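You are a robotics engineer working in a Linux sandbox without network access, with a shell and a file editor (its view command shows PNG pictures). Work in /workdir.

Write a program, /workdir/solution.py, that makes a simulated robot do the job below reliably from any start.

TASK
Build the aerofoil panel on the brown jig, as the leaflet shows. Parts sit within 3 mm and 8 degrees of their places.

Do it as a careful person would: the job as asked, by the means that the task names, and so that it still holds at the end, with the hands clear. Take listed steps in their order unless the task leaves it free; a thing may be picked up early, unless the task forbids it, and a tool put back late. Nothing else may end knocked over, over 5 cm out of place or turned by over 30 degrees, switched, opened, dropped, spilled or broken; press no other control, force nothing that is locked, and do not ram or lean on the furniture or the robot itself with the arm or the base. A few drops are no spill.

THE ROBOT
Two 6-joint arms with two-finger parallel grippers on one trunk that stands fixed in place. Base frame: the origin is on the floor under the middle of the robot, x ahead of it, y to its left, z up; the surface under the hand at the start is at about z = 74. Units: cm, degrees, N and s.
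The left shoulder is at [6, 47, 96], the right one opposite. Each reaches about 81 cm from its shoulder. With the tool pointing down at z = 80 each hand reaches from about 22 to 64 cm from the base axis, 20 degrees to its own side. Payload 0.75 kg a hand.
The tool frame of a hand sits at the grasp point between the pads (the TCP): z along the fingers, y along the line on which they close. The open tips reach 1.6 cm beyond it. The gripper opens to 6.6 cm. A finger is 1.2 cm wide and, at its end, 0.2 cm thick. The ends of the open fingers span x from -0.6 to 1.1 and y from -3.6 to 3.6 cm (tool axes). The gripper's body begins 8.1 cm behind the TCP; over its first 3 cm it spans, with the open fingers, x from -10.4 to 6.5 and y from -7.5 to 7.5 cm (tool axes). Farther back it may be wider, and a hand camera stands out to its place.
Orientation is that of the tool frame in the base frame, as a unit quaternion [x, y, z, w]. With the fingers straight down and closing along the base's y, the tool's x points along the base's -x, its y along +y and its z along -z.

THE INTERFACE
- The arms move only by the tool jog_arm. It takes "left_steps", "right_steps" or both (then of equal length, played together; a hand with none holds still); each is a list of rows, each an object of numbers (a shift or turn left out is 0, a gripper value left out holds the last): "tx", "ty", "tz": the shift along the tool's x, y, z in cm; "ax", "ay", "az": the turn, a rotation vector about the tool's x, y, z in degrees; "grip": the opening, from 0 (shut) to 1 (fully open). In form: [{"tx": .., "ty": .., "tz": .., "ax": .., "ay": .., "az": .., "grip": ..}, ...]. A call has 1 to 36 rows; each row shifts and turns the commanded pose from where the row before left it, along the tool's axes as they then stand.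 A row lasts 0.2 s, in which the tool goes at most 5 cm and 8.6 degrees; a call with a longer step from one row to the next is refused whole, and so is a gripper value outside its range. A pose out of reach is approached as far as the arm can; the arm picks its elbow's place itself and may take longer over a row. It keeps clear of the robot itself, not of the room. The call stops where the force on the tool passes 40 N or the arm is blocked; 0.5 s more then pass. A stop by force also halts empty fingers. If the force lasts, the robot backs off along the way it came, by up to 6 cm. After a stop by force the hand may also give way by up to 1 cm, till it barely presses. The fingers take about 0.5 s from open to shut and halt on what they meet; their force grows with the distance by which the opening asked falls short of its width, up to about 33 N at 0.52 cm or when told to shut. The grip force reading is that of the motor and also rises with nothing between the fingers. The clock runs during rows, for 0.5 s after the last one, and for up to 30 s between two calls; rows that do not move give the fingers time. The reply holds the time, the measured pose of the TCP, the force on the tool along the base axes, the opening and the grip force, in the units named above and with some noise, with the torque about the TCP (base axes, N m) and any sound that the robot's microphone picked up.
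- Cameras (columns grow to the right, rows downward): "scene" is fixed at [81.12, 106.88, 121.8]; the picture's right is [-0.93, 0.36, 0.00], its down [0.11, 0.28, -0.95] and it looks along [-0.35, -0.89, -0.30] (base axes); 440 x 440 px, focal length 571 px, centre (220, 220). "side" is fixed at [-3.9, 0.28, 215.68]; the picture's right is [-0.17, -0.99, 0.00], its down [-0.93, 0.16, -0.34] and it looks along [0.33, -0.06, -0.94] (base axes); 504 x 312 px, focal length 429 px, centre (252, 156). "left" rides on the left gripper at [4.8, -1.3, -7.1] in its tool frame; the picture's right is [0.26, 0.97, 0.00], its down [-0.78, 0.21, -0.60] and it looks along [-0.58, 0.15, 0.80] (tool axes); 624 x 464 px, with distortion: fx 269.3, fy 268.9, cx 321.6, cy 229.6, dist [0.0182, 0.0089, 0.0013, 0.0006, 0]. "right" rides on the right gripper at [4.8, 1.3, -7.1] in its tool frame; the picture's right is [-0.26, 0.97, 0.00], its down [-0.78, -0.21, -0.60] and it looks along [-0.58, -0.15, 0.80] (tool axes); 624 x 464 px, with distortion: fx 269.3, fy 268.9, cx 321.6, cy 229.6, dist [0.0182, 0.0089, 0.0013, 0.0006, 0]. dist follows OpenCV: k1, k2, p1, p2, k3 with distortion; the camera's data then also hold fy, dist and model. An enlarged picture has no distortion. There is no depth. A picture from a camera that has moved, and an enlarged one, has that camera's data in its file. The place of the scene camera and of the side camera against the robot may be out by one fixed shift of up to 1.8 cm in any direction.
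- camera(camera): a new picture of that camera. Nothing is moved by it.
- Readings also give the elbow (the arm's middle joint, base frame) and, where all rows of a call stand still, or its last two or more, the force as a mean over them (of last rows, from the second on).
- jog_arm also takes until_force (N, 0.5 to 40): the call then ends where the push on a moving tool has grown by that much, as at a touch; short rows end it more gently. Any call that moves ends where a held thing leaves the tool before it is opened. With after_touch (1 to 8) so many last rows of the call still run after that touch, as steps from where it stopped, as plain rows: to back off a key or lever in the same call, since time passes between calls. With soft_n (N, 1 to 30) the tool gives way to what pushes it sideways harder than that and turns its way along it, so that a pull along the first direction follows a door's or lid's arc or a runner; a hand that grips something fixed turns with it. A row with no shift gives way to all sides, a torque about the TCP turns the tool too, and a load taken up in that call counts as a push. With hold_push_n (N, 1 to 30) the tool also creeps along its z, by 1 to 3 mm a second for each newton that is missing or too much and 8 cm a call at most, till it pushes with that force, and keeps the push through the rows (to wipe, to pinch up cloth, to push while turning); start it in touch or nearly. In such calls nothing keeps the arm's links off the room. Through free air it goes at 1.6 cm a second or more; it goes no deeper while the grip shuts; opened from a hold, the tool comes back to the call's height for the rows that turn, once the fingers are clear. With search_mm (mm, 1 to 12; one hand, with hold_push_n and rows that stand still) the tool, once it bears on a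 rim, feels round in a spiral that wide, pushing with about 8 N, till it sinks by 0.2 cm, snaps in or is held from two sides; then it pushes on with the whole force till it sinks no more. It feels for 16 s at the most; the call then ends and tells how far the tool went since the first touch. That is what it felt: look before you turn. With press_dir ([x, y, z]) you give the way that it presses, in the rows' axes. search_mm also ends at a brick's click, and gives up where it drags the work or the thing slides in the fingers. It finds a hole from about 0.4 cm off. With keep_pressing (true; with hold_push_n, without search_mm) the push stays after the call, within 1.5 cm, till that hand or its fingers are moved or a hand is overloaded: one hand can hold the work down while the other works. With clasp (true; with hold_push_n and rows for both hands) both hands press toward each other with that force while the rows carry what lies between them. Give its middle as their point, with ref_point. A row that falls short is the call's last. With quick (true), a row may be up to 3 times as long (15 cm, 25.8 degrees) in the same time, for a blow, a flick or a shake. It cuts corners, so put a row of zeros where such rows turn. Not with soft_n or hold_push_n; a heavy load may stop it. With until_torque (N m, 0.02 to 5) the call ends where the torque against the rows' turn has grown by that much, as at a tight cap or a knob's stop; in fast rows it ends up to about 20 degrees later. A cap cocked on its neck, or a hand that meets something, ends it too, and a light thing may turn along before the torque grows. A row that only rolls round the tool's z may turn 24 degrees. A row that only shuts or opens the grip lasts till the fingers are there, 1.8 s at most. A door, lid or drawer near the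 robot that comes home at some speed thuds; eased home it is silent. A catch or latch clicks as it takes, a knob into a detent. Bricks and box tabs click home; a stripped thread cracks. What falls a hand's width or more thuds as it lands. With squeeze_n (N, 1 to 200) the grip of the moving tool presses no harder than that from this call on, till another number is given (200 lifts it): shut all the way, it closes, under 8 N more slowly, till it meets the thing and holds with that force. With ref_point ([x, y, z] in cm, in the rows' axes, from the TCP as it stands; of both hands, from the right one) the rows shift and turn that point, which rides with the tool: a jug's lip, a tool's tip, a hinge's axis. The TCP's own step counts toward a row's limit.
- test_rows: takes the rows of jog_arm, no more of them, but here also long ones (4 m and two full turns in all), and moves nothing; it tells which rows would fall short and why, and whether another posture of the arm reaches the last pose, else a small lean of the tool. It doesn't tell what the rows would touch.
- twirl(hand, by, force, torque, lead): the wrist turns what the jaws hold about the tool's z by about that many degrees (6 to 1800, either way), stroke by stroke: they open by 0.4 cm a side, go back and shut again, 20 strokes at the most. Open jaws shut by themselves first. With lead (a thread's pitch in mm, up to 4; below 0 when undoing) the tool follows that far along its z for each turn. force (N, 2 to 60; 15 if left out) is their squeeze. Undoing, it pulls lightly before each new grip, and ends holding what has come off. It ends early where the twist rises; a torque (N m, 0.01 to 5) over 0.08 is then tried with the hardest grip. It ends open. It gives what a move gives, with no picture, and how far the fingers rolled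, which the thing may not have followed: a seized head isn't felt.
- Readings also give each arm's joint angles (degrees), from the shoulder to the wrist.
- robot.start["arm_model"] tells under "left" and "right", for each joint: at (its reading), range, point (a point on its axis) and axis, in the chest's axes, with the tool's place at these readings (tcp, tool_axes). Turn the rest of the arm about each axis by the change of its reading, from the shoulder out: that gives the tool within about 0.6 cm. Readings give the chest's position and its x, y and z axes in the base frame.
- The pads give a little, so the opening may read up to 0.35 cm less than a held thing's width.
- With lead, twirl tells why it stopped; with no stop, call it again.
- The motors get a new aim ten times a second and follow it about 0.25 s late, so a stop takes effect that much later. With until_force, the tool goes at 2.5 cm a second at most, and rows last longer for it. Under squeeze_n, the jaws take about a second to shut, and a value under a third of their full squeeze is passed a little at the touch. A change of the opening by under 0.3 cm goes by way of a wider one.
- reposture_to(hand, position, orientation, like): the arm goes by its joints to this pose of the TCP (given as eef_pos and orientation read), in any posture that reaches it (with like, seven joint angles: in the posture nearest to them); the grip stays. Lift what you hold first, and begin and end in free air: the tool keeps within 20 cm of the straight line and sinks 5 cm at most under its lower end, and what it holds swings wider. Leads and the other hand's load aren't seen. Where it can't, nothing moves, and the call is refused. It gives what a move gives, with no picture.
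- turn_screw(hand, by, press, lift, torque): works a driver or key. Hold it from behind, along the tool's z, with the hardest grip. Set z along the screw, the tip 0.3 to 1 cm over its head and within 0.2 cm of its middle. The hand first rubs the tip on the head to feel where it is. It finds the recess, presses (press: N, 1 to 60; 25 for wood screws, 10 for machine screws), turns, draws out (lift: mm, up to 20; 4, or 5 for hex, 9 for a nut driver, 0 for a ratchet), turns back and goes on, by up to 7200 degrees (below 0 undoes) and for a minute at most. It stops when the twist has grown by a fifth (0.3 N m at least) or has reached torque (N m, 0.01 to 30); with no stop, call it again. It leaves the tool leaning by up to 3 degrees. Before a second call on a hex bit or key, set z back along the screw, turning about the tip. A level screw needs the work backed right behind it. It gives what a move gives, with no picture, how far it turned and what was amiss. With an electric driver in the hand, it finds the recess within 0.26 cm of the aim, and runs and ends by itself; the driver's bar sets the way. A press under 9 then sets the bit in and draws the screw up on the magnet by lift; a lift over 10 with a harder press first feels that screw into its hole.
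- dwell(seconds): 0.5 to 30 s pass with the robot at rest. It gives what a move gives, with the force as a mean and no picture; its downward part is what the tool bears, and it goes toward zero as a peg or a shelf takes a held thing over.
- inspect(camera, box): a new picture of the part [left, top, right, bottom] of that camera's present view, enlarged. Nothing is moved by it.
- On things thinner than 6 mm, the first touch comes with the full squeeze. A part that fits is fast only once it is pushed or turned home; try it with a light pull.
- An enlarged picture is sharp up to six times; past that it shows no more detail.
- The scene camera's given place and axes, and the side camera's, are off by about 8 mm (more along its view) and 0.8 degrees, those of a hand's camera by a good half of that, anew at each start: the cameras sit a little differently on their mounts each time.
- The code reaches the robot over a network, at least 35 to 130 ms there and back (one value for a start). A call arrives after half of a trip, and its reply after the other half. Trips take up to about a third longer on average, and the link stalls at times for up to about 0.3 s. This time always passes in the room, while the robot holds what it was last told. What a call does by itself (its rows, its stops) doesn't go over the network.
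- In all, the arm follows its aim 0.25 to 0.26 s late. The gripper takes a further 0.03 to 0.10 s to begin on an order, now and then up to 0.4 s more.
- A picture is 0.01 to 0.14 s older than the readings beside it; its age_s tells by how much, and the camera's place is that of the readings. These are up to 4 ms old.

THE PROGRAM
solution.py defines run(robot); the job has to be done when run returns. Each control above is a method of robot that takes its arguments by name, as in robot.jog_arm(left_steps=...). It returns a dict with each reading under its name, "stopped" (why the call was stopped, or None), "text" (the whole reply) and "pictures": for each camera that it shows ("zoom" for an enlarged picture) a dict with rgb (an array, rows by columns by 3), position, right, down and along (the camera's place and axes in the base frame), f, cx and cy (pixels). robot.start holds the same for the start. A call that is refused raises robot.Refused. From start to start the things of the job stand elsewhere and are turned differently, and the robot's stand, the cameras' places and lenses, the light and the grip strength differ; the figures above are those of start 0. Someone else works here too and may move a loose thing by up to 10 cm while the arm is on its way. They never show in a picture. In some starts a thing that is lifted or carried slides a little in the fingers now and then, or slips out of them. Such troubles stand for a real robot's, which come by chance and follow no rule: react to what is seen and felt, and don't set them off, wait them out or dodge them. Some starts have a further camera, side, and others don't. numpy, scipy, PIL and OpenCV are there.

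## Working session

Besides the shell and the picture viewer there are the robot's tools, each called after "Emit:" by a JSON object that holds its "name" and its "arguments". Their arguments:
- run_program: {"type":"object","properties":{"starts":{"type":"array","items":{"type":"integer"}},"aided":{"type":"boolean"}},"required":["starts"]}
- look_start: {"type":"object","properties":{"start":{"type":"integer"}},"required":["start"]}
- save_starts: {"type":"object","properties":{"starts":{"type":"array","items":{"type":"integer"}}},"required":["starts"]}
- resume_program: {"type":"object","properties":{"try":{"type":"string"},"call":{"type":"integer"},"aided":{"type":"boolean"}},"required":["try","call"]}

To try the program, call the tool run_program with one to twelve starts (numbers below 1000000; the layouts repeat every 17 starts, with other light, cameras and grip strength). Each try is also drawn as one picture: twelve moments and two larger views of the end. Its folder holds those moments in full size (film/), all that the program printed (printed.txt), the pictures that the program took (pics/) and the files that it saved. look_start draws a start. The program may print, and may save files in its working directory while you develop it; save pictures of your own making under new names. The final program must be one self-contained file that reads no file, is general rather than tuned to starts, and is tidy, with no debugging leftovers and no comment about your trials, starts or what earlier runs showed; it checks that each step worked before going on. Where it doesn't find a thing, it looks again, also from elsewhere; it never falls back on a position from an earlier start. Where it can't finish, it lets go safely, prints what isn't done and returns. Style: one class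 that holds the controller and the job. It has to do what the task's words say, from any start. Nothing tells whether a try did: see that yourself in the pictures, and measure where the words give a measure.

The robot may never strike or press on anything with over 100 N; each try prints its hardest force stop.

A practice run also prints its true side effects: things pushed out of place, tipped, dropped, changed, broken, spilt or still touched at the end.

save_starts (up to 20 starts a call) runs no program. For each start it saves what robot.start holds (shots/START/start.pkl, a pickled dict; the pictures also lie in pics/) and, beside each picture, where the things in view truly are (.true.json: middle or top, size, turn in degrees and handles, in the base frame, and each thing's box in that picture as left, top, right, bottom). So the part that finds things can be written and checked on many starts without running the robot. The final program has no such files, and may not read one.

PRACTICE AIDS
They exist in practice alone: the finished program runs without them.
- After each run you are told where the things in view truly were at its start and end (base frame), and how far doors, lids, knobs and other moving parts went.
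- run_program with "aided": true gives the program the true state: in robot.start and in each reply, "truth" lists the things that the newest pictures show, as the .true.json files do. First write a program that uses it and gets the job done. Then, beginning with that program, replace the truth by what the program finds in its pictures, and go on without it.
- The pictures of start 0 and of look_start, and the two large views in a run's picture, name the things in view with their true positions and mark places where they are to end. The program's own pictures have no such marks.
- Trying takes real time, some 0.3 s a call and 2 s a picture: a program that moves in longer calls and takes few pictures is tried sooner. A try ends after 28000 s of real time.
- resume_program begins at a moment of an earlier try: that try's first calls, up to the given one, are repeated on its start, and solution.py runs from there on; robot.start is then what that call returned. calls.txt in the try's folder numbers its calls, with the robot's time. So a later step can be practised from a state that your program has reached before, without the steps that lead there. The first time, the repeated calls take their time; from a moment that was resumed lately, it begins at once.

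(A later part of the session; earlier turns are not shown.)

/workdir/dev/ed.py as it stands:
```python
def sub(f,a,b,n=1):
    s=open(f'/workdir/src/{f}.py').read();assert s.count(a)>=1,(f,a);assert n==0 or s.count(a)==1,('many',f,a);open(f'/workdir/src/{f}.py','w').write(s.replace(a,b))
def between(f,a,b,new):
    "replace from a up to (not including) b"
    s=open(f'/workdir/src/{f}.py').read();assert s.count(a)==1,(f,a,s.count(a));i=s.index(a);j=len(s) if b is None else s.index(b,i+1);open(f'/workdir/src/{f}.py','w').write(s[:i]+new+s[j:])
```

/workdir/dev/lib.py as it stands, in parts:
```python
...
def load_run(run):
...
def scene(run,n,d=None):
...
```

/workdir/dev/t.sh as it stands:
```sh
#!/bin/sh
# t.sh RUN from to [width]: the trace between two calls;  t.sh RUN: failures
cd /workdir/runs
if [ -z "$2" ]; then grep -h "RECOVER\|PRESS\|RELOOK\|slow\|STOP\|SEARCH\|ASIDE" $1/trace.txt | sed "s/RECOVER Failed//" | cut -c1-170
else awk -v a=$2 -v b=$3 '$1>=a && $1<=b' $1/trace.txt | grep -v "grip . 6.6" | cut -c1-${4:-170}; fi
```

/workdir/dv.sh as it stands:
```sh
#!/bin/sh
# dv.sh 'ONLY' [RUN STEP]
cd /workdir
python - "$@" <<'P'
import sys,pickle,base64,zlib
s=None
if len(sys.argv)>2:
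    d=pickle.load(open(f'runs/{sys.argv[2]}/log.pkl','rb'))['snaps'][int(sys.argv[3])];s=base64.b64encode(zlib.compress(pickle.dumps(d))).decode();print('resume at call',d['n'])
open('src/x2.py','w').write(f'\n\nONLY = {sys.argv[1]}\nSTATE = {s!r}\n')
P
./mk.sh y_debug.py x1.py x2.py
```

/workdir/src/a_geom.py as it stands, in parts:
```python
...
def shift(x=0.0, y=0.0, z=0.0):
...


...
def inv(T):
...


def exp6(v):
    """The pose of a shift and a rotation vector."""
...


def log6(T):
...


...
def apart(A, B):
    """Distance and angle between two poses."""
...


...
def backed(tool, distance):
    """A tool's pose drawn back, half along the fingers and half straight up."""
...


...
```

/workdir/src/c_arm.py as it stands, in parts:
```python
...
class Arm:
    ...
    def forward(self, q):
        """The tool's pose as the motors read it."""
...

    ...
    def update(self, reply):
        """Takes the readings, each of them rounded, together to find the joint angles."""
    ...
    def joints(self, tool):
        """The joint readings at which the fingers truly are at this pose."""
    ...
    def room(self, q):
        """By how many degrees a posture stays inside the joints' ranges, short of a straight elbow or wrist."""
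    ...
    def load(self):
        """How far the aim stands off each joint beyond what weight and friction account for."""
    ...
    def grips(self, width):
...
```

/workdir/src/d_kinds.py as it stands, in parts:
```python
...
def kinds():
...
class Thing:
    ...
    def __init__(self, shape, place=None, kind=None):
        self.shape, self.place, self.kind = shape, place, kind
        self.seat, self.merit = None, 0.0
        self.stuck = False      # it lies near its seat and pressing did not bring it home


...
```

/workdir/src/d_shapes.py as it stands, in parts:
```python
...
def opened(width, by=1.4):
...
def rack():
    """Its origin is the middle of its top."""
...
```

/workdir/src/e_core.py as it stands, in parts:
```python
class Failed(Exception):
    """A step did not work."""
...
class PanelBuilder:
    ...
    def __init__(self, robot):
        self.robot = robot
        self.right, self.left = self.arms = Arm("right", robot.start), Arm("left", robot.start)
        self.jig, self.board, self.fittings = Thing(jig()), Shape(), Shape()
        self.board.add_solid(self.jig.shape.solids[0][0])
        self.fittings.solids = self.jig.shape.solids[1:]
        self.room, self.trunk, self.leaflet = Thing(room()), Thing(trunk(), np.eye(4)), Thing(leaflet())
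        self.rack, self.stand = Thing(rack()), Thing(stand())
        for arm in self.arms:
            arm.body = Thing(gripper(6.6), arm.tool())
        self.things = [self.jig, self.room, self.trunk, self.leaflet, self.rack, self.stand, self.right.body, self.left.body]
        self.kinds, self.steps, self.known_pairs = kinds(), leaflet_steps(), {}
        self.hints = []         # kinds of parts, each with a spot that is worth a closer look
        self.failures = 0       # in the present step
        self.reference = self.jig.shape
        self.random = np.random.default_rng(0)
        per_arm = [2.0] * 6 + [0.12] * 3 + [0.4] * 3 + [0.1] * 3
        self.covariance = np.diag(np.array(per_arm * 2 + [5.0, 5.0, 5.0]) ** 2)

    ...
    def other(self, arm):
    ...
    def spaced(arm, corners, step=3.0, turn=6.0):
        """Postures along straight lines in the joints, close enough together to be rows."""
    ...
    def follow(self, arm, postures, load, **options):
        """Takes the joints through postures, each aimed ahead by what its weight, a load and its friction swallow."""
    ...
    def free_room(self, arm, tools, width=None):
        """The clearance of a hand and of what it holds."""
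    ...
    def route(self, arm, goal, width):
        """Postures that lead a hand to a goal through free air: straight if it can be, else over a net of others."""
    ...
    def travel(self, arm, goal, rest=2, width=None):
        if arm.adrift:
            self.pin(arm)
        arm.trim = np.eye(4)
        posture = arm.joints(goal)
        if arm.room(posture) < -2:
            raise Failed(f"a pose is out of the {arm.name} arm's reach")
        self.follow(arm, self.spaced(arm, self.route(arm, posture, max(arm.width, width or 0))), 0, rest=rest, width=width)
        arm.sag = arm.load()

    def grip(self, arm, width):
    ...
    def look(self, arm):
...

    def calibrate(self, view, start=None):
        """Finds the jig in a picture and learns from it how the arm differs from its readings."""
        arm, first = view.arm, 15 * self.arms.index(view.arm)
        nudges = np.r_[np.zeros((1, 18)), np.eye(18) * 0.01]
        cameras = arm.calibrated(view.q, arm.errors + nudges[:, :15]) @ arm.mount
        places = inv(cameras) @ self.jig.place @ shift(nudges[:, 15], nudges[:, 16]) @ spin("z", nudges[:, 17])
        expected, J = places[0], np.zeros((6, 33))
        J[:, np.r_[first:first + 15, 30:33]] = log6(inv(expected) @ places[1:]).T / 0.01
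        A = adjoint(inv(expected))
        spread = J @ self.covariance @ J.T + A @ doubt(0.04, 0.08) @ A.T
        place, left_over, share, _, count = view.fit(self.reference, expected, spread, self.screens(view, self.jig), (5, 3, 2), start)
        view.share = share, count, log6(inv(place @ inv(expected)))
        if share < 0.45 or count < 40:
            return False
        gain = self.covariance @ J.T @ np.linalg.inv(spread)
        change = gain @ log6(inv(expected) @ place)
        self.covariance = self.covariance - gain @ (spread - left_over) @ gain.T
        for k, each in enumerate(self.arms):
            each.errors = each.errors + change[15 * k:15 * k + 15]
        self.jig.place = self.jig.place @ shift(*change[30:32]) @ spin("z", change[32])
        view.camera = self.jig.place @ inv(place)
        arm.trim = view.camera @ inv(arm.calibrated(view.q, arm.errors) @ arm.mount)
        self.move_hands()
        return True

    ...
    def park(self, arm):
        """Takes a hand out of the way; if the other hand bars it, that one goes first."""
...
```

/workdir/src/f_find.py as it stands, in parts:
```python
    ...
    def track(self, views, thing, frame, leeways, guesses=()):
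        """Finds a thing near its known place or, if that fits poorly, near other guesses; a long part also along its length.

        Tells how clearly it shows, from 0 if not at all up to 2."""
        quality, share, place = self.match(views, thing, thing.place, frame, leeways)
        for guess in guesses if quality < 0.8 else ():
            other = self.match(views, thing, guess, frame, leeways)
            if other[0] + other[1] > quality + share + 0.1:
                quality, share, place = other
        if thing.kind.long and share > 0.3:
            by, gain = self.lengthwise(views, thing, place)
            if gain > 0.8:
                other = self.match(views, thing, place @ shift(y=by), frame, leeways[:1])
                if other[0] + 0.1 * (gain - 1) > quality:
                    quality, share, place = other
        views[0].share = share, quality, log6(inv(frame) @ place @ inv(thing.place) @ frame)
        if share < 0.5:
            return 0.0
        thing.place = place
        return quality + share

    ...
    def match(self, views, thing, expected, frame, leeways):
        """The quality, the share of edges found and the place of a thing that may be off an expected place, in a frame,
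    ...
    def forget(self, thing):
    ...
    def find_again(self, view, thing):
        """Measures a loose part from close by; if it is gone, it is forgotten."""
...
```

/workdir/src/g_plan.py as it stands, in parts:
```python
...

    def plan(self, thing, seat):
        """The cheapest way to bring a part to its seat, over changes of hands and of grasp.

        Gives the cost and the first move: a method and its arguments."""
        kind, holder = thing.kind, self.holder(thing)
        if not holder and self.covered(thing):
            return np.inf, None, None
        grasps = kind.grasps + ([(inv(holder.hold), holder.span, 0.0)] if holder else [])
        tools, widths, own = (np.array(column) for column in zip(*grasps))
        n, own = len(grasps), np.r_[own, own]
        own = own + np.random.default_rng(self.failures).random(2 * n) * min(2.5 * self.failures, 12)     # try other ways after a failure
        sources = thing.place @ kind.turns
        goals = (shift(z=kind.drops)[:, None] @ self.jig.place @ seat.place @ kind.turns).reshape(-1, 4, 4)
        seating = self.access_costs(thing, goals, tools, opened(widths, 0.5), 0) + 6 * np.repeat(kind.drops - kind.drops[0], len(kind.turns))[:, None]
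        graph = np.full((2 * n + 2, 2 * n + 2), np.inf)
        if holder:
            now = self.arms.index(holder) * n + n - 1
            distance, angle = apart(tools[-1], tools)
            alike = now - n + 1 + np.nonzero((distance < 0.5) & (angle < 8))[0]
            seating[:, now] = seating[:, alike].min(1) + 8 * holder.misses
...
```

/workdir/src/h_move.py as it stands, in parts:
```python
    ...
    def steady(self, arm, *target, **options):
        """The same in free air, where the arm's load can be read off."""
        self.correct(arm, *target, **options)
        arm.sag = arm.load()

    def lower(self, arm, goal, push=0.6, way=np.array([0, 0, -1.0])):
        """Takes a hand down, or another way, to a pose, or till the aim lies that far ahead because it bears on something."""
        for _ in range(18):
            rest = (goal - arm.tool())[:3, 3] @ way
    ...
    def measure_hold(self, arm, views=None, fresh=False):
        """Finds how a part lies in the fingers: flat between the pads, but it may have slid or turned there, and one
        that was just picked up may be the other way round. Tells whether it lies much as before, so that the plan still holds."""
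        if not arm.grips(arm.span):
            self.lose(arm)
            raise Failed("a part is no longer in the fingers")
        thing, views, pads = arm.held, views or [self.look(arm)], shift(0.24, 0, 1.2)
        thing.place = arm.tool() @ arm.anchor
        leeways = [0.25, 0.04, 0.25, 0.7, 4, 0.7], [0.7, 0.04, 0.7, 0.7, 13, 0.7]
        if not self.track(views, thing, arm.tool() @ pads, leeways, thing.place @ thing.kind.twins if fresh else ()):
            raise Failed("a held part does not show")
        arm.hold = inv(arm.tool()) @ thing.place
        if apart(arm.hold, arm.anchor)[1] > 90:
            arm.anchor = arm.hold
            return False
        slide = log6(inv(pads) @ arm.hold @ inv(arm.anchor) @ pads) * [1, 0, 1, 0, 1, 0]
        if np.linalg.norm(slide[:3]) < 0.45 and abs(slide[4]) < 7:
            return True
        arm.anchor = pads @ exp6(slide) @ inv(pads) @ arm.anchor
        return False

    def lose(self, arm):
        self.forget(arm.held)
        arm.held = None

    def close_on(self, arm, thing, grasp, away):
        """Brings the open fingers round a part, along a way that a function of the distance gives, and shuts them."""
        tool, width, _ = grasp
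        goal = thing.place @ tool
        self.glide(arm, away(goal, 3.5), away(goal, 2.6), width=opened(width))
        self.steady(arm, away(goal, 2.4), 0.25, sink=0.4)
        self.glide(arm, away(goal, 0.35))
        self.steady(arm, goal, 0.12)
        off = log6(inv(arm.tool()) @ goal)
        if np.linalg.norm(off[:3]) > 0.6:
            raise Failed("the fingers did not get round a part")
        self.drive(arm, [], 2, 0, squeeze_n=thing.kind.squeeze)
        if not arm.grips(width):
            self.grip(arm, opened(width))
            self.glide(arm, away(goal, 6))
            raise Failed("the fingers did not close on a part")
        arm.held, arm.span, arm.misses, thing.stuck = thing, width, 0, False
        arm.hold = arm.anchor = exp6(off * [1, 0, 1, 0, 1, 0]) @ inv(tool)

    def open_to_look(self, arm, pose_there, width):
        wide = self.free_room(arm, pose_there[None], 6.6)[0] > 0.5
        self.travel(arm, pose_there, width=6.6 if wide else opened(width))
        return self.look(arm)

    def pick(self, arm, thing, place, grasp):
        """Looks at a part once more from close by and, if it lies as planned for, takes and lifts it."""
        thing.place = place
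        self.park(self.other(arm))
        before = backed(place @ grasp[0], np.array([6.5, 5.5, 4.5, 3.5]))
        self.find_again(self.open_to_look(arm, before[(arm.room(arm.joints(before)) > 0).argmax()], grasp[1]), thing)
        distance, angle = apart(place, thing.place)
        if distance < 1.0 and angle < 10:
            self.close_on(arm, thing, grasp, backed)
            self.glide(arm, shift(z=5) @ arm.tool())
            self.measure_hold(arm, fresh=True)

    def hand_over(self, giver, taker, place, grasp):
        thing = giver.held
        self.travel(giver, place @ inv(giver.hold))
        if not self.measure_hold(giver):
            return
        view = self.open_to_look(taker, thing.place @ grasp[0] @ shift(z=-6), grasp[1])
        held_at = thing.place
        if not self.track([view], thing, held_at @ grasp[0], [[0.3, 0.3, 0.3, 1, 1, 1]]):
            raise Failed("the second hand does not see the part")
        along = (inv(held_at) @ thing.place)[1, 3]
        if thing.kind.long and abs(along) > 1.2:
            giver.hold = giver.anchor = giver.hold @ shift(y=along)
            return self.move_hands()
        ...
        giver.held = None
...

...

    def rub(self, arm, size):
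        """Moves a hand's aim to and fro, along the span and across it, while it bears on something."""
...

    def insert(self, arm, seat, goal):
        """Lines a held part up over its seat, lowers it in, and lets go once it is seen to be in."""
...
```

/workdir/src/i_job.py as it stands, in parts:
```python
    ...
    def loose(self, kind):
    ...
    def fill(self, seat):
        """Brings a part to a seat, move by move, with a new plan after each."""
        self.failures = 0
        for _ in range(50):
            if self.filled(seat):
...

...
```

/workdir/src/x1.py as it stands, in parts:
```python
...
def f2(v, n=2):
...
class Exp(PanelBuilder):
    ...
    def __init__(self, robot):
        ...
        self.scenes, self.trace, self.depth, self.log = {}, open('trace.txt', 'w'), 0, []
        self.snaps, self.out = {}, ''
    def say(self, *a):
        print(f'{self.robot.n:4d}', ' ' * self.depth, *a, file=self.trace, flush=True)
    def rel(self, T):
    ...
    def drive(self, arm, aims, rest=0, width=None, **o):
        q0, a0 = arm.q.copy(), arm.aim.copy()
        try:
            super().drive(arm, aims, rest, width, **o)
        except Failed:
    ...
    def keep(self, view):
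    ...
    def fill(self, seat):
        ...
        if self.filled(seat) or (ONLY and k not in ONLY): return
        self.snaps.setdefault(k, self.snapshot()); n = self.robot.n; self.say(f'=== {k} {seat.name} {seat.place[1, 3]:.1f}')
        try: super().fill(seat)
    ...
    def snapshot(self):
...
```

```bash
cd /workdir; python - <<'P'
import sys; sys.path.insert(0,'dev')
from ed import *
between('h_move','    def open_to_look(','        distance, angle = apart(place, thing.place)','''    def open_to_look(self, arm, poses, width):
        """A picture from the first of some poses that will do, with the fingers as far out of the way as there is room for."""
        poses = poses[arm.room(arm.joints(poses)) > 0]
        for opening, need in ((6.6, 0.5), (opened(width), 0.1)):
            for tool in poses[:2 if opening == 6.6 else None]:
                if self.free_room(arm, tool[None], opening)[0] > need:
                    self.travel(arm, tool, width=opening)
                    return self.look(arm)
        raise Failed(f"the {arm.name} hand has no room in front of a part")

    def pick(self, arm, thing, place, grasp):
        """Looks at a part once more from close by and, if it lies as planned for, takes and lifts it."""
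        thing.place = place
        self.tried.append((arm, grasp[0]))
        self.park(self.other(arm))
        self.find_again(self.open_to_look(arm, backed(place @ grasp[0], np.array([6.5, 5.5, 4.5, 3.5, 2.6])), grasp[1]), thing)
''')
sub('h_move','''        for opening, need in ((6.6, 0.5), (opened(width), 0.1)):
            for tool in poses[:2 if opening == 6.6 else None]:
                if self.free_room''','''        for tool in poses:
            for opening, need in ((6.6, 0.5), (opened(width), 0.1)):
                if self.free_room''')
sub('h_move','''        poses = poses[arm.room(arm.joints(poses)) > 0]
        for tool in poses:
''','''        for tool in poses[arm.room(arm.joints(poses)) > 0]:
''')
sub('h_move','''        thing = giver.held
        self.travel(giver''','''        thing = giver.held
        self.tried.append((taker, grasp[0]))
        self.travel(giver''')
sub('h_move','''thing.place @ grasp[0] @ shift(z=-6), grasp[1])''','''thing.place @ grasp[0] @ shift(z=-np.array([6, 5, 4])), grasp[1])''')
sub('e_core','''        self.failures = 0       # in the present step
''','''        self.failures = 0       # in the present step
        self.tried = []         # the arms and grasps that it has reached with
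''')
sub('e_core','''        self.follow(arm, self.spaced(arm, self.route(arm, posture, max(arm.width, width or 0))), 0, rest=rest, width=width)
''','''        if width is not None and width < arm.width - 0.3:
            self.grip(arm, width)
        self.follow(arm, self.spaced(arm, self.route(arm, posture, width)), 0, rest=rest, width=width)
''')
sub('g_plan','''        own = own + np.random.default_rng(self.failures).random(2 * n) * min(2.5 * self.failures, 12)     # try other ways after a failure
''','''        own = own + self.reluctance(tools, bool(holder))
''')
sub('g_plan','''    def plan(self, thing, seat):''','''    def reluctance(self, tools, last_is_held):
        """What the arms' grasps cost on top, so that other ways are taken after a failure or when one was tried again and again."""
        repeats = np.zeros((2, len(tools)))
        for arm, tool in self.tried:
            distance, angle = apart(tool, tools)
            repeats[self.arms.index(arm)] += (distance < 1) & (angle < 20)
        repeats[:, -1] *= not last_is_held
        return 5 * np.maximum(repeats.ravel() - 2, 0) + np.random.default_rng(self.failures).random(repeats.size) * min(2.5 * self.failures, 12)

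    def plan(self, thing, seat):''')
sub('i_job','''        self.failures = 0
''','''        self.failures, self.tried = 0, []
''')
P
dev/t.sh 031_start2 285 300 200 | grep -v "steady\|grip"; dev/t.sh 031_start11 690 704 200 | grep -v "steady\|grip"
```

```text
 293   track l ok [.92 .84] [-.04 -.01 -.23][.1 .4 .0] @ [-1.57 31.65 4.44][.7 .2 -.0]
 293  HAND_OVER left tip[-6.8 .0 1.2] z[.7 .0 -.7] cam[.7 .0 .7]
 295   track l ok [.96 .87] [-.02 -.00 -.18][.1 .8 -.0] @ [-23.20 10.87 23.40][10.3 -30.6 -20.0]
 295   slow route 3.0
 295  RECOVER Failed('the right arm has no free way')
 296  track l ok [.96 .88] [-.02 .00 -.17][.2 .9 -.1] @ [-23.20 10.87 23.40][10.3 -30.6 -20.0]
 296  HAND_OVER left tip[-6.8 .0 1.2] z[.7 .0 -.7] cam[.7 .0 .7]
 298   track l ok [.94 .77] [-.02 .00 -.19][.2 .9 -.1] @ [-19.97 -2.30 27.78][-27.9 -37.8 -18.6]
 298   slow route 2.8
 298  RECOVER Failed('the right arm has no free way')
 299  track l ok [.95 .77] [-.02 .01 -.17][.2 1.0 -.1] @ [-19.96 -2.31 27.76][-28.0 -37.7 -18.6]
 299  HAND_OVER left tip[-6.8 .0 1.2] z[.7 .0 -.7] cam[.7 .0 .7]
 691   lower [.05 .14 2.08 s0.1] [.12 .12 1.77 s0.2] [-.04 .03 1.37 s0.2] [.09 -.11 .92 s0.2] [.00 -.07 .48 s0.1] [-.04 .06 .22 s0.3] [.08 .15 .19 s0.5] [.05 .17 .18 s0.8]
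 692   track r ok [.85 .75] [.07 .03 -.10][.1 .5 -.0] @ [-.06 .20 .08][.8 -1.6 -.4]
 692   misfit [.21 .09]
 697   misfit [.20 .09]
 697   track r ok [.87 .82] [.04 .12 -.12][-.3 .1 .3] @ [-.16 .12 -.12][-.3 .1 .3]
 697   misfit [.13 -.11]
 697  === 17 spruce spar 0.0
 697  RECOVER Failed('there is no way to bring a spruce spar to its place')
 697  RECOVER Failed('there is no way to bring a spruce spar to its place')
 697  SEARCH spruce spar 1
 699  note spruce spar 1.90 [-23.89 -3.24 -1.38][-.6 4.5 -.4] True
 699  PICK right tip[.0 .0 -.3] z[.0 .0 -1.0] cam[-.0 -1.0 -.0]
 701   track r ok [1.00 .97] [-.01 -.00 -.06][-.2 -2.6 .3] @ [-23.89 -3.24 -1.45][11.2 .6 179.6]
 701   again 1.90 [-.01 -.00 -.06 -.18 -2.59 .31]
```

```bash
cd /workdir; grep -a -h "RECOVER" runs/02[6-8]_*/trace.txt runs/031_*/trace.txt | sed 's/.*RECOVER//' | sort | uniq -c | sort -rn | head -30; python - <<'P'
import re,glob
for f in sorted(glob.glob('runs/028_*/trace.txt')+glob.glob('runs/031_*/trace.txt')):
    L=open(f).read().split('\n');prev=None;out=[];step=''
    for l in L:
        if '===' in l: step=l.split('===')[1].split()[0];prev=None
        if 'PICK' in l or 'HAND_OVER' in l or 'PUT_DOWN' in l: prev=None
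        m=re.match(r' *(\d+) +track . ok \[.*?\] \[(.*?)\]\[(.*?)\] @ \[(.*?)\]',l)
        if m:
            v=[float(x) for x in (m[2]+' '+m[3]).split()];z=float(m[4].split()[2])
            if prev is not None and z>3.2 and (abs(v[0]-prev[0])>.3 or abs(v[2]-prev[2])>.3 or abs(v[4]-prev[4])>4): out.append(f'{step}@{m[1]}:{v[0]-prev[0]:.1f},{v[2]-prev[2]:.1f},{v[4]-prev[4]:.0f}')
            prev=v
    print(f[5:17],' '.join(out))
P
```

```text
     26  Failed('the tray does not go in')
     26  Failed('the fingers did not close on a part')
     25  Failed('the second hand does not see the part')
     20  Failed('the right arm has no free way')
     16  Failed('the left arm has no free way')
     14  Failed('a foam block is not where it was')
     13  Failed('there is no room for the right hand at a pose')
      9  Failed('the foam block does not go in')
      9  Failed('a tray is not where it was')
      8  Failed('there is no way to bring a foam block to its place')
      8  Failed('the spruce spar does not go in')
      7  Failed('the foam block does not sit in its place')
      7  Failed("a pose is out of the left arm's reach")
      6  Failed('a held part does not show')
      6  Failed('a carbon tube is not where it was')
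      2  Failed('there is no way to bring a spruce spar to its place')
      2  Failed('the right arm does not get to a pose')
      2  Failed('the right arm did not finish a move: stopped in row 4 (right hand): the force on the tool passed its limit at 40 N (the readings are from after the stop); the commanded pose is now the measured one')
      1  Failed('the spruce spar does not sit in its place')
      1  Failed('the right arm did not finish a move: stopped in row 6 (right hand): the force on the tool passed its limit at 40 N (the readings are from after the stop); the commanded pose is now the measured one')
      1  Failed('the right arm did not finish a move: stopped in row 5 (right hand): the force on the tool passed its limit at 40 N (the readings are from after the stop); the commanded pose is now the measured one')
      1  Failed('the left arm did not finish a move: stopped in row 1 (left hand): the force on the tool passed its limit at 40 N (the readings are from after the stop); the commanded pose is now the measured one')
      1  Failed('the left arm did not finish a move: out of reach')
      1  Failed('a spruce spar is not where it was')
      1  Failed('a pitot block is not where it was')
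028_start1/t 1@108:0.1,0.3,1 4@250:0.0,-0.4,1 4@259:-0.1,0.5,-2 5@290:0.1,0.3,-0
028_start11/ 
028_start12/ 4@268:0.2,0.4,0 11@509:-0.1,0.2,4 12@538:-0.1,0.1,5
028_start13/ 
028_start14/ 1@128:0.0,0.4,-0 1@138:-0.0,-0.6,0 5@305:0.4,-0.1,2 5@314:-0.5,0.2,-2 6@359:0.3,-0.4,-1
028_start16/ 2@182:-0.1,-0.4,0
028_start2/t 
028_start3/t 0@68:-0.1,-0.0,5 1@127:0.0,0.1,4 4@262:-0.1,0.1,4 4@273:0.4,-0.3,-1 17@787:0.0,0.0,-4
028_start6/t 2@183:-0.0,-0.4,-0 14@626:0.1,-0.0,-29 15@691:-0.0,0.3,0
028_start7/t 0@66:0.0,-0.1,-4 5@302:-0.3,0.2,0
028_start8/t 3@242:-0.2,-0.4,2 4@285:0.2,-0.3,-3 5@320:0.4,0.0,0 5@331:-0.3,-0.1,0 17@753:-0.2,0.8,-1
028_start9/t 0@68:0.1,-0.0,-5 2@190:0.2,-0.3,0 8@436:-0.1,0.5,3 17@748:0.0,0.1,-5
031_start100 2@176:-0.2,-0.5,1 8@410:0.3,0.1,0 17@788:0.0,-0.1,10
031_start101 3@209:-0.0,-0.3,2 17@712:0.1,0.1,-4
031_start102 0@68:0.1,0.2,-6 1@104:-0.0,0.3,2 1@113:0.1,-0.4,1 4@229:0.0,0.2,-5 4@234:-0.2,-0.3,6
031_start103 0@70:-4.8,0.0,-2 0@74:9.4,0.0,-0 0@78:-4.6,0.0,0 2@161:0.2,0.3,0 17@698:-0.0,0.0,-5
031_start104 0@72:-3.3,-2.0,0 0@76:-3.3,-1.9,0 0@80:3.2,1.8,1 1@137:-0.4,0.2,-0 5@305:-0.0,0.3,-1 5@318:0.1,-0.5,2
031_start105 1@121:0.1,-0.3,0 5@300:0.2,-0.6,-0
031_start106 0@69:0.1,0.0,-5 2@171:0.1,-0.3,-1
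031_start107 1@132:-0.0,0.4,-1 1@142:0.0,-0.4,1 2@175:0.1,0.5,-1 2@187:-0.1,-0.4,0 18@789:-0.7,0.2,0 18@793:1.3,-0.2,1 18@797:-0.7,0.1,1
031_start108 1@108:0.0,0.3,-0 1@118:0.0,-0.4,2 3@210:0.0,0.3,0
031_start11/ 17@711:4.8,4.2,0 17@715:-5.2,-4.3,-4
031_start2/t 
031_start6/t 1@132:0.1,0.3,-1 1@141:-0.1,-0.3,0 6@343:-0.4,0.0,1 17@718:0.1,0.1,-5
```

```bash
cd /workdir; python - <<'P'
import re,glob
for f in sorted(glob.glob('runs/027_*/trace.txt')+glob.glob('runs/028_*/trace.txt')+glob.glob('runs/031_*/trace.txt')):
    L=open(f).read().split('\n');prev=None;out=[];step=-1;cnt=0
    for l in L:
        if '===' in l: step=int(l.split('===')[1].split()[0]);prev=None;low=False
        if 'PICK' in l or 'PUT_DOWN' in l or 'RECOVER' in l: prev=None;low=False
        if 'lower' in l and 'PICK' not in l: prev=None;low=True
        m=re.match(r' *(\d+) +track (.) ok \[.*?\] \[(.*?)\]\[(.*?)\] @ \[(.*?)\]',l)
        if m and step in (9,10,11,12,13,14,15,16,19) and not low:
            v=[float(x) for x in (m[3]+' '+m[4]).split()]
            if prev is not None and prev[1]==m[2]:
                p=prev[0];cnt+=1
                if (abs(v[0]-p[0])>.13 or abs(v[2]-p[2])>.2 or abs(v[4]-p[4])>2.5): out.append(f'{step}@{m[1]}:{v[0]-p[0]:.2f},{v[2]-p[2]:.2f},{v[4]-p[4]:.0f}')
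            prev=v,m[2]
    if out: print(f[5:17],cnt,' '.join(out))
P
grep -a -l "thud" runs/0*/calls.txt | head; python - <<'P'
import pickle,glob,collections,re
c=collections.Counter()
for f in glob.glob('/workdir/runs/03[1]_*/log.pkl')+glob.glob('/workdir/runs/028_*/log.pkl'):
    for l in pickle.load(open(f,'rb'))['log']:
        for s in l['text'].split('\n'):
            if not re.match(r'(time|left_|right_|chest)',s): c[re.sub(r'[\d.]+','#',s)[:110]]+=1
for k,v in c.most_common(12): print(v,k)
P
```

```text
027_start10/ 18 15@622:0.03,0.02,-3
027_start12/ 20 15@601:0.05,-0.01,-3
027_start5/t 24 12@497:0.14,-0.16,2 14@575:0.17,0.05,-4 14@577:-0.18,-0.05,4
027_start8/t 32 12@1138:-0.03,0.00,4 12@1154:0.04,-0.10,-3 12@1156:0.18,0.25,-6 12@1196:0.44,-0.35,-3
028_start11/ 40 9@467:0.19,0.04,-2 9@469:-0.18,-0.03,2 10@638:0.02,0.12,3 14@782:0.15,0.05,-3
028_start12/ 18 11@509:-0.11,0.17,4 12@538:-0.07,0.10,5 15@656:0.06,-0.01,-3
028_start16/ 19 9@831:-0.73,0.43,12
028_start6/t 18 14@626:0.12,-0.01,-29 15@691:-0.01,0.31,0 16@726:-0.10,0.08,-3
028_start8/t 18 16@714:0.01,0.00,3
028_start9/t 18 10@505:0.13,0.02,-3 11@532:-0.13,-0.03,3 15@681:0.04,0.01,3
031_start100 18 14@668:0.01,0.13,3
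031_start103 18 15@634:0.03,0.02,-3
031_start107 18 19@849:-0.07,-0.09,3
031_start11/ 18 14@617:0.14,0.07,-3
11589 right joints allow a turn about the tool's z of: [#, -#]
4740 left joints allow a turn about the tool's z of: [#, -#]
36 right joints allow a turn about the tool's z of: [#, #]
```

```bash
cd /workdir; python - <<'P'
import sys; sys.path.insert(0,'dev')
from ed import *
# debug attributes out of the program
sub('e_core','''        view.share = share, count, log6(inv(place @ inv(expected)))
''','')
sub('f_find','''        views[0].share = share, quality, log6(inv(frame) @ place @ inv(thing.place) @ frame)
''','')
between('x1','    def calibrate(self, view, start=None):','    def rub(self','''    def calibrate(self, view, start=None):
        fit, c0 = view.fit, view.camera
        def spy(*a): self.fitted = fit(*a); return self.fitted
        view.fit = spy; ok = super().calibrate(view, start); view.fit = fit; self.keep(view); f = self.fitted; d = log6(inv(c0) @ view.camera)
        if not ok or (self.rack.place is not None and (f.share < .6 or abs(d[:3]).max() > .12)): self.say('cal', view.arm.name[0], ok, f'{f.share:.2f}', f.count, f2(d))
        return ok
    def match(self, *a):
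        r = super().match(*a); self.matches.append(r); return r
    def track(self, views, thing, frame, *sigmas):
        view, b, self.matches = views[0], thing.place, []
        ok = super().track(views, thing, frame, *sigmas)
        q, s, p = next((m for m in self.matches if m[2] is thing.place), max(self.matches, key=lambda m: m[0] + m[1])); d = log6(inv(frame) @ p @ inv(b) @ frame)
        for v in views: self.keep(v)
        self.say('track', view.arm.name[0], 'ok' if ok else 'FAILED', f2([s, q]), f2(d[:3]) + f2(d[3:], 1), '@', self.rel(thing.place)); return ok
    def call(self, name, **a):
        rows = a.get('left_steps') or a.get('right_steps')
        if self.inject and rows and len(rows) >= 5:
            i = self.chance.integers(len(rows) - 4); rows[i]['grip'] = min(1., (self.inject + 1.3) / 6.6); rows[i + 3]['grip'] = 0.
            self.drops.remove(self.step); self.say('DROP row', i, 'of', len(rows)); self.out += f' D{self.step}@{self.robot.n}'
        self.inject = None
        return super().call(name, **a)
''')
sub('x1','''        self.snaps, self.out = {}, \'\'
''','''        self.snaps, self.out, self.inject, self.step, self.matches = {}, '', None, None, []
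        self.chance = np.random.default_rng(int(abs(self.left.q).sum() * 100))
        self.drops = [int(self.chance.choice(g)) for g in DROPS]
''')
sub('x1','''        q0, a0 = arm.q.copy(), arm.aim.copy()
''','''        q0, a0 = arm.q.copy(), arm.aim.copy()
        if arm.held and not self.other(arm).held and width is None and self.step in self.drops and apart(arm.forward(q0), arm.forward(aims[-1]))[0] > 4.5 and self.chance.random() < .55: self.inject = arm.span
''')
sub('x1','''        self.snaps.setdefault(k, self.snapshot());''','''        self.step = k; self.snaps.setdefault(k, self.snapshot());''')
# the program
between('h_move','''        if not arm.grips(arm.span):
            self.lose(arm)''','        thing, views, pads','''        self.check_grip(arm)
''')
between('h_move','    def lose(self, arm):','    def close_on(','''    def check_grip(self, arm):
        """A part that has left the fingers is to be looked for along the way since it was last felt there."""
        thing = arm.held
        if not arm.grips(arm.span):
            arm.held = None
            self.hints.extend((thing.kind, spot) for spot in np.linspace(thing.felt_at, thing.place[:3, 3], 3)[:-1])
            self.forget(thing)
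            raise Failed(f"a {thing.kind.name} is no longer in the fingers")
        thing.felt_at = thing.place[:3, 3]

''')
sub('h_move','''        arm.hold = arm.anchor = exp6(off * [1, 0, 1, 0, 1, 0]) @ inv(tool)
''','''        arm.hold = arm.anchor = exp6(off * [1, 0, 1, 0, 1, 0]) @ inv(tool)
        self.check_grip(arm)
''')
sub('e_core','''        arm.sag = arm.load()

    def grip(''','''        arm.sag = arm.load()
        if arm.held:
            self.check_grip(arm)

    def grip(''')
sub('d_kinds','''        self.seat, self.merit = None, 0.0
''','''        self.seat, self.merit = None, 0.0
        self.felt_at = None     # where it was last known to be in the fingers
''')
s=open('dv.sh').read().replace("STATE = {s!r}\\n'","STATE = {s!r}\\nDROPS = {os.environ.get(\"DROPS\", [])}\\n'").replace('import sys,','import os,sys,');open('dv.sh','w').write(s)
P
DROPS='[range(0,9),range(9,15),range(15,20)]' ./dv.sh None; cat src/x2.py; cd dev; python - <<'P'
# offline smoke test of the changed planning code
from lib import *
run='031_start104';d=load_run(run);B,v=scene(run,623,d);st=d['snaps'][14]
for a,s in zip(B.arms,st['arms']): a.__dict__.update(s)
th=B.loose(B.kinds['foam block'])[0]
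for k in range(5):
    r=B.plan(th,B.steps[14]);print(round(r[0],1),r[1].__name__,r[2][0].name,r[2][-1][0][:3,2].round(1));B.tried.append((r[2][0],r[2][-1][0]))
P
```

```text
ONLY = None
STATE = None
DROPS = [range(0,9),range(9,15),range(15,20)]Traceback (most recent call last):
  File "<stdin>", line 5, in <module>
IndexError: list index out of range
```

```bash
cd /workdir; tail -c 200 solution.py; cat dv.sh | tail -4; cd dev; python - <<'P'
from lib import *
run='031_start104';d=load_run(run);B,v=scene(run,625,d);st=d['snaps'][14]
for a,s in zip(B.arms,st['arms']): a.__dict__.update(s)
th=B.loose(B.kinds['foam block'])[0]
for k in range(6):
    r=B.plan(th,B.steps[14]);print(round(r[0],1),r[1].__name__,r[2][0].name,r[2][-1][0][:3,2].round(1));B.tried.append((r[2][0],r[2][-1][0]))
P
```

```text
tvalue().strip().split('\n')[-1][:70])
    pickle.dump(dict(log=B.log, scenes=B.scenes, snaps=B.snaps), open('log.pkl', 'wb'))


ONLY = None
STATE = None
DROPS = [range(0,9),range(9,15),range(15,20)]
    d=pickle.load(open(f'runs/{sys.argv[2]}/log.pkl','rb'))['snaps'][int(sys.argv[3])];s=base64.b64encode(zlib.compress(pickle.dumps(d))).decode();print('resume at call',d['n'])
open('src/x2.py','w').write(f'\n\nONLY = {sys.argv[1]}\nSTATE = {s!r}\nDROPS = {os.environ.get("DROPS", [])}\n')
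P
./mk.sh y_debug.py x1.py x2.py
37.0 pick right [ 0.  0. -1.]
37.0 pick right [ 0.  0. -1.]
37.0 pick right [ 0.  0. -1.]
37.0 pick right [ 0.  0. -1.]
37.0 pick right [ 0.  0. -1.]
37.0 pick right [ 0.  0. -1.]
```

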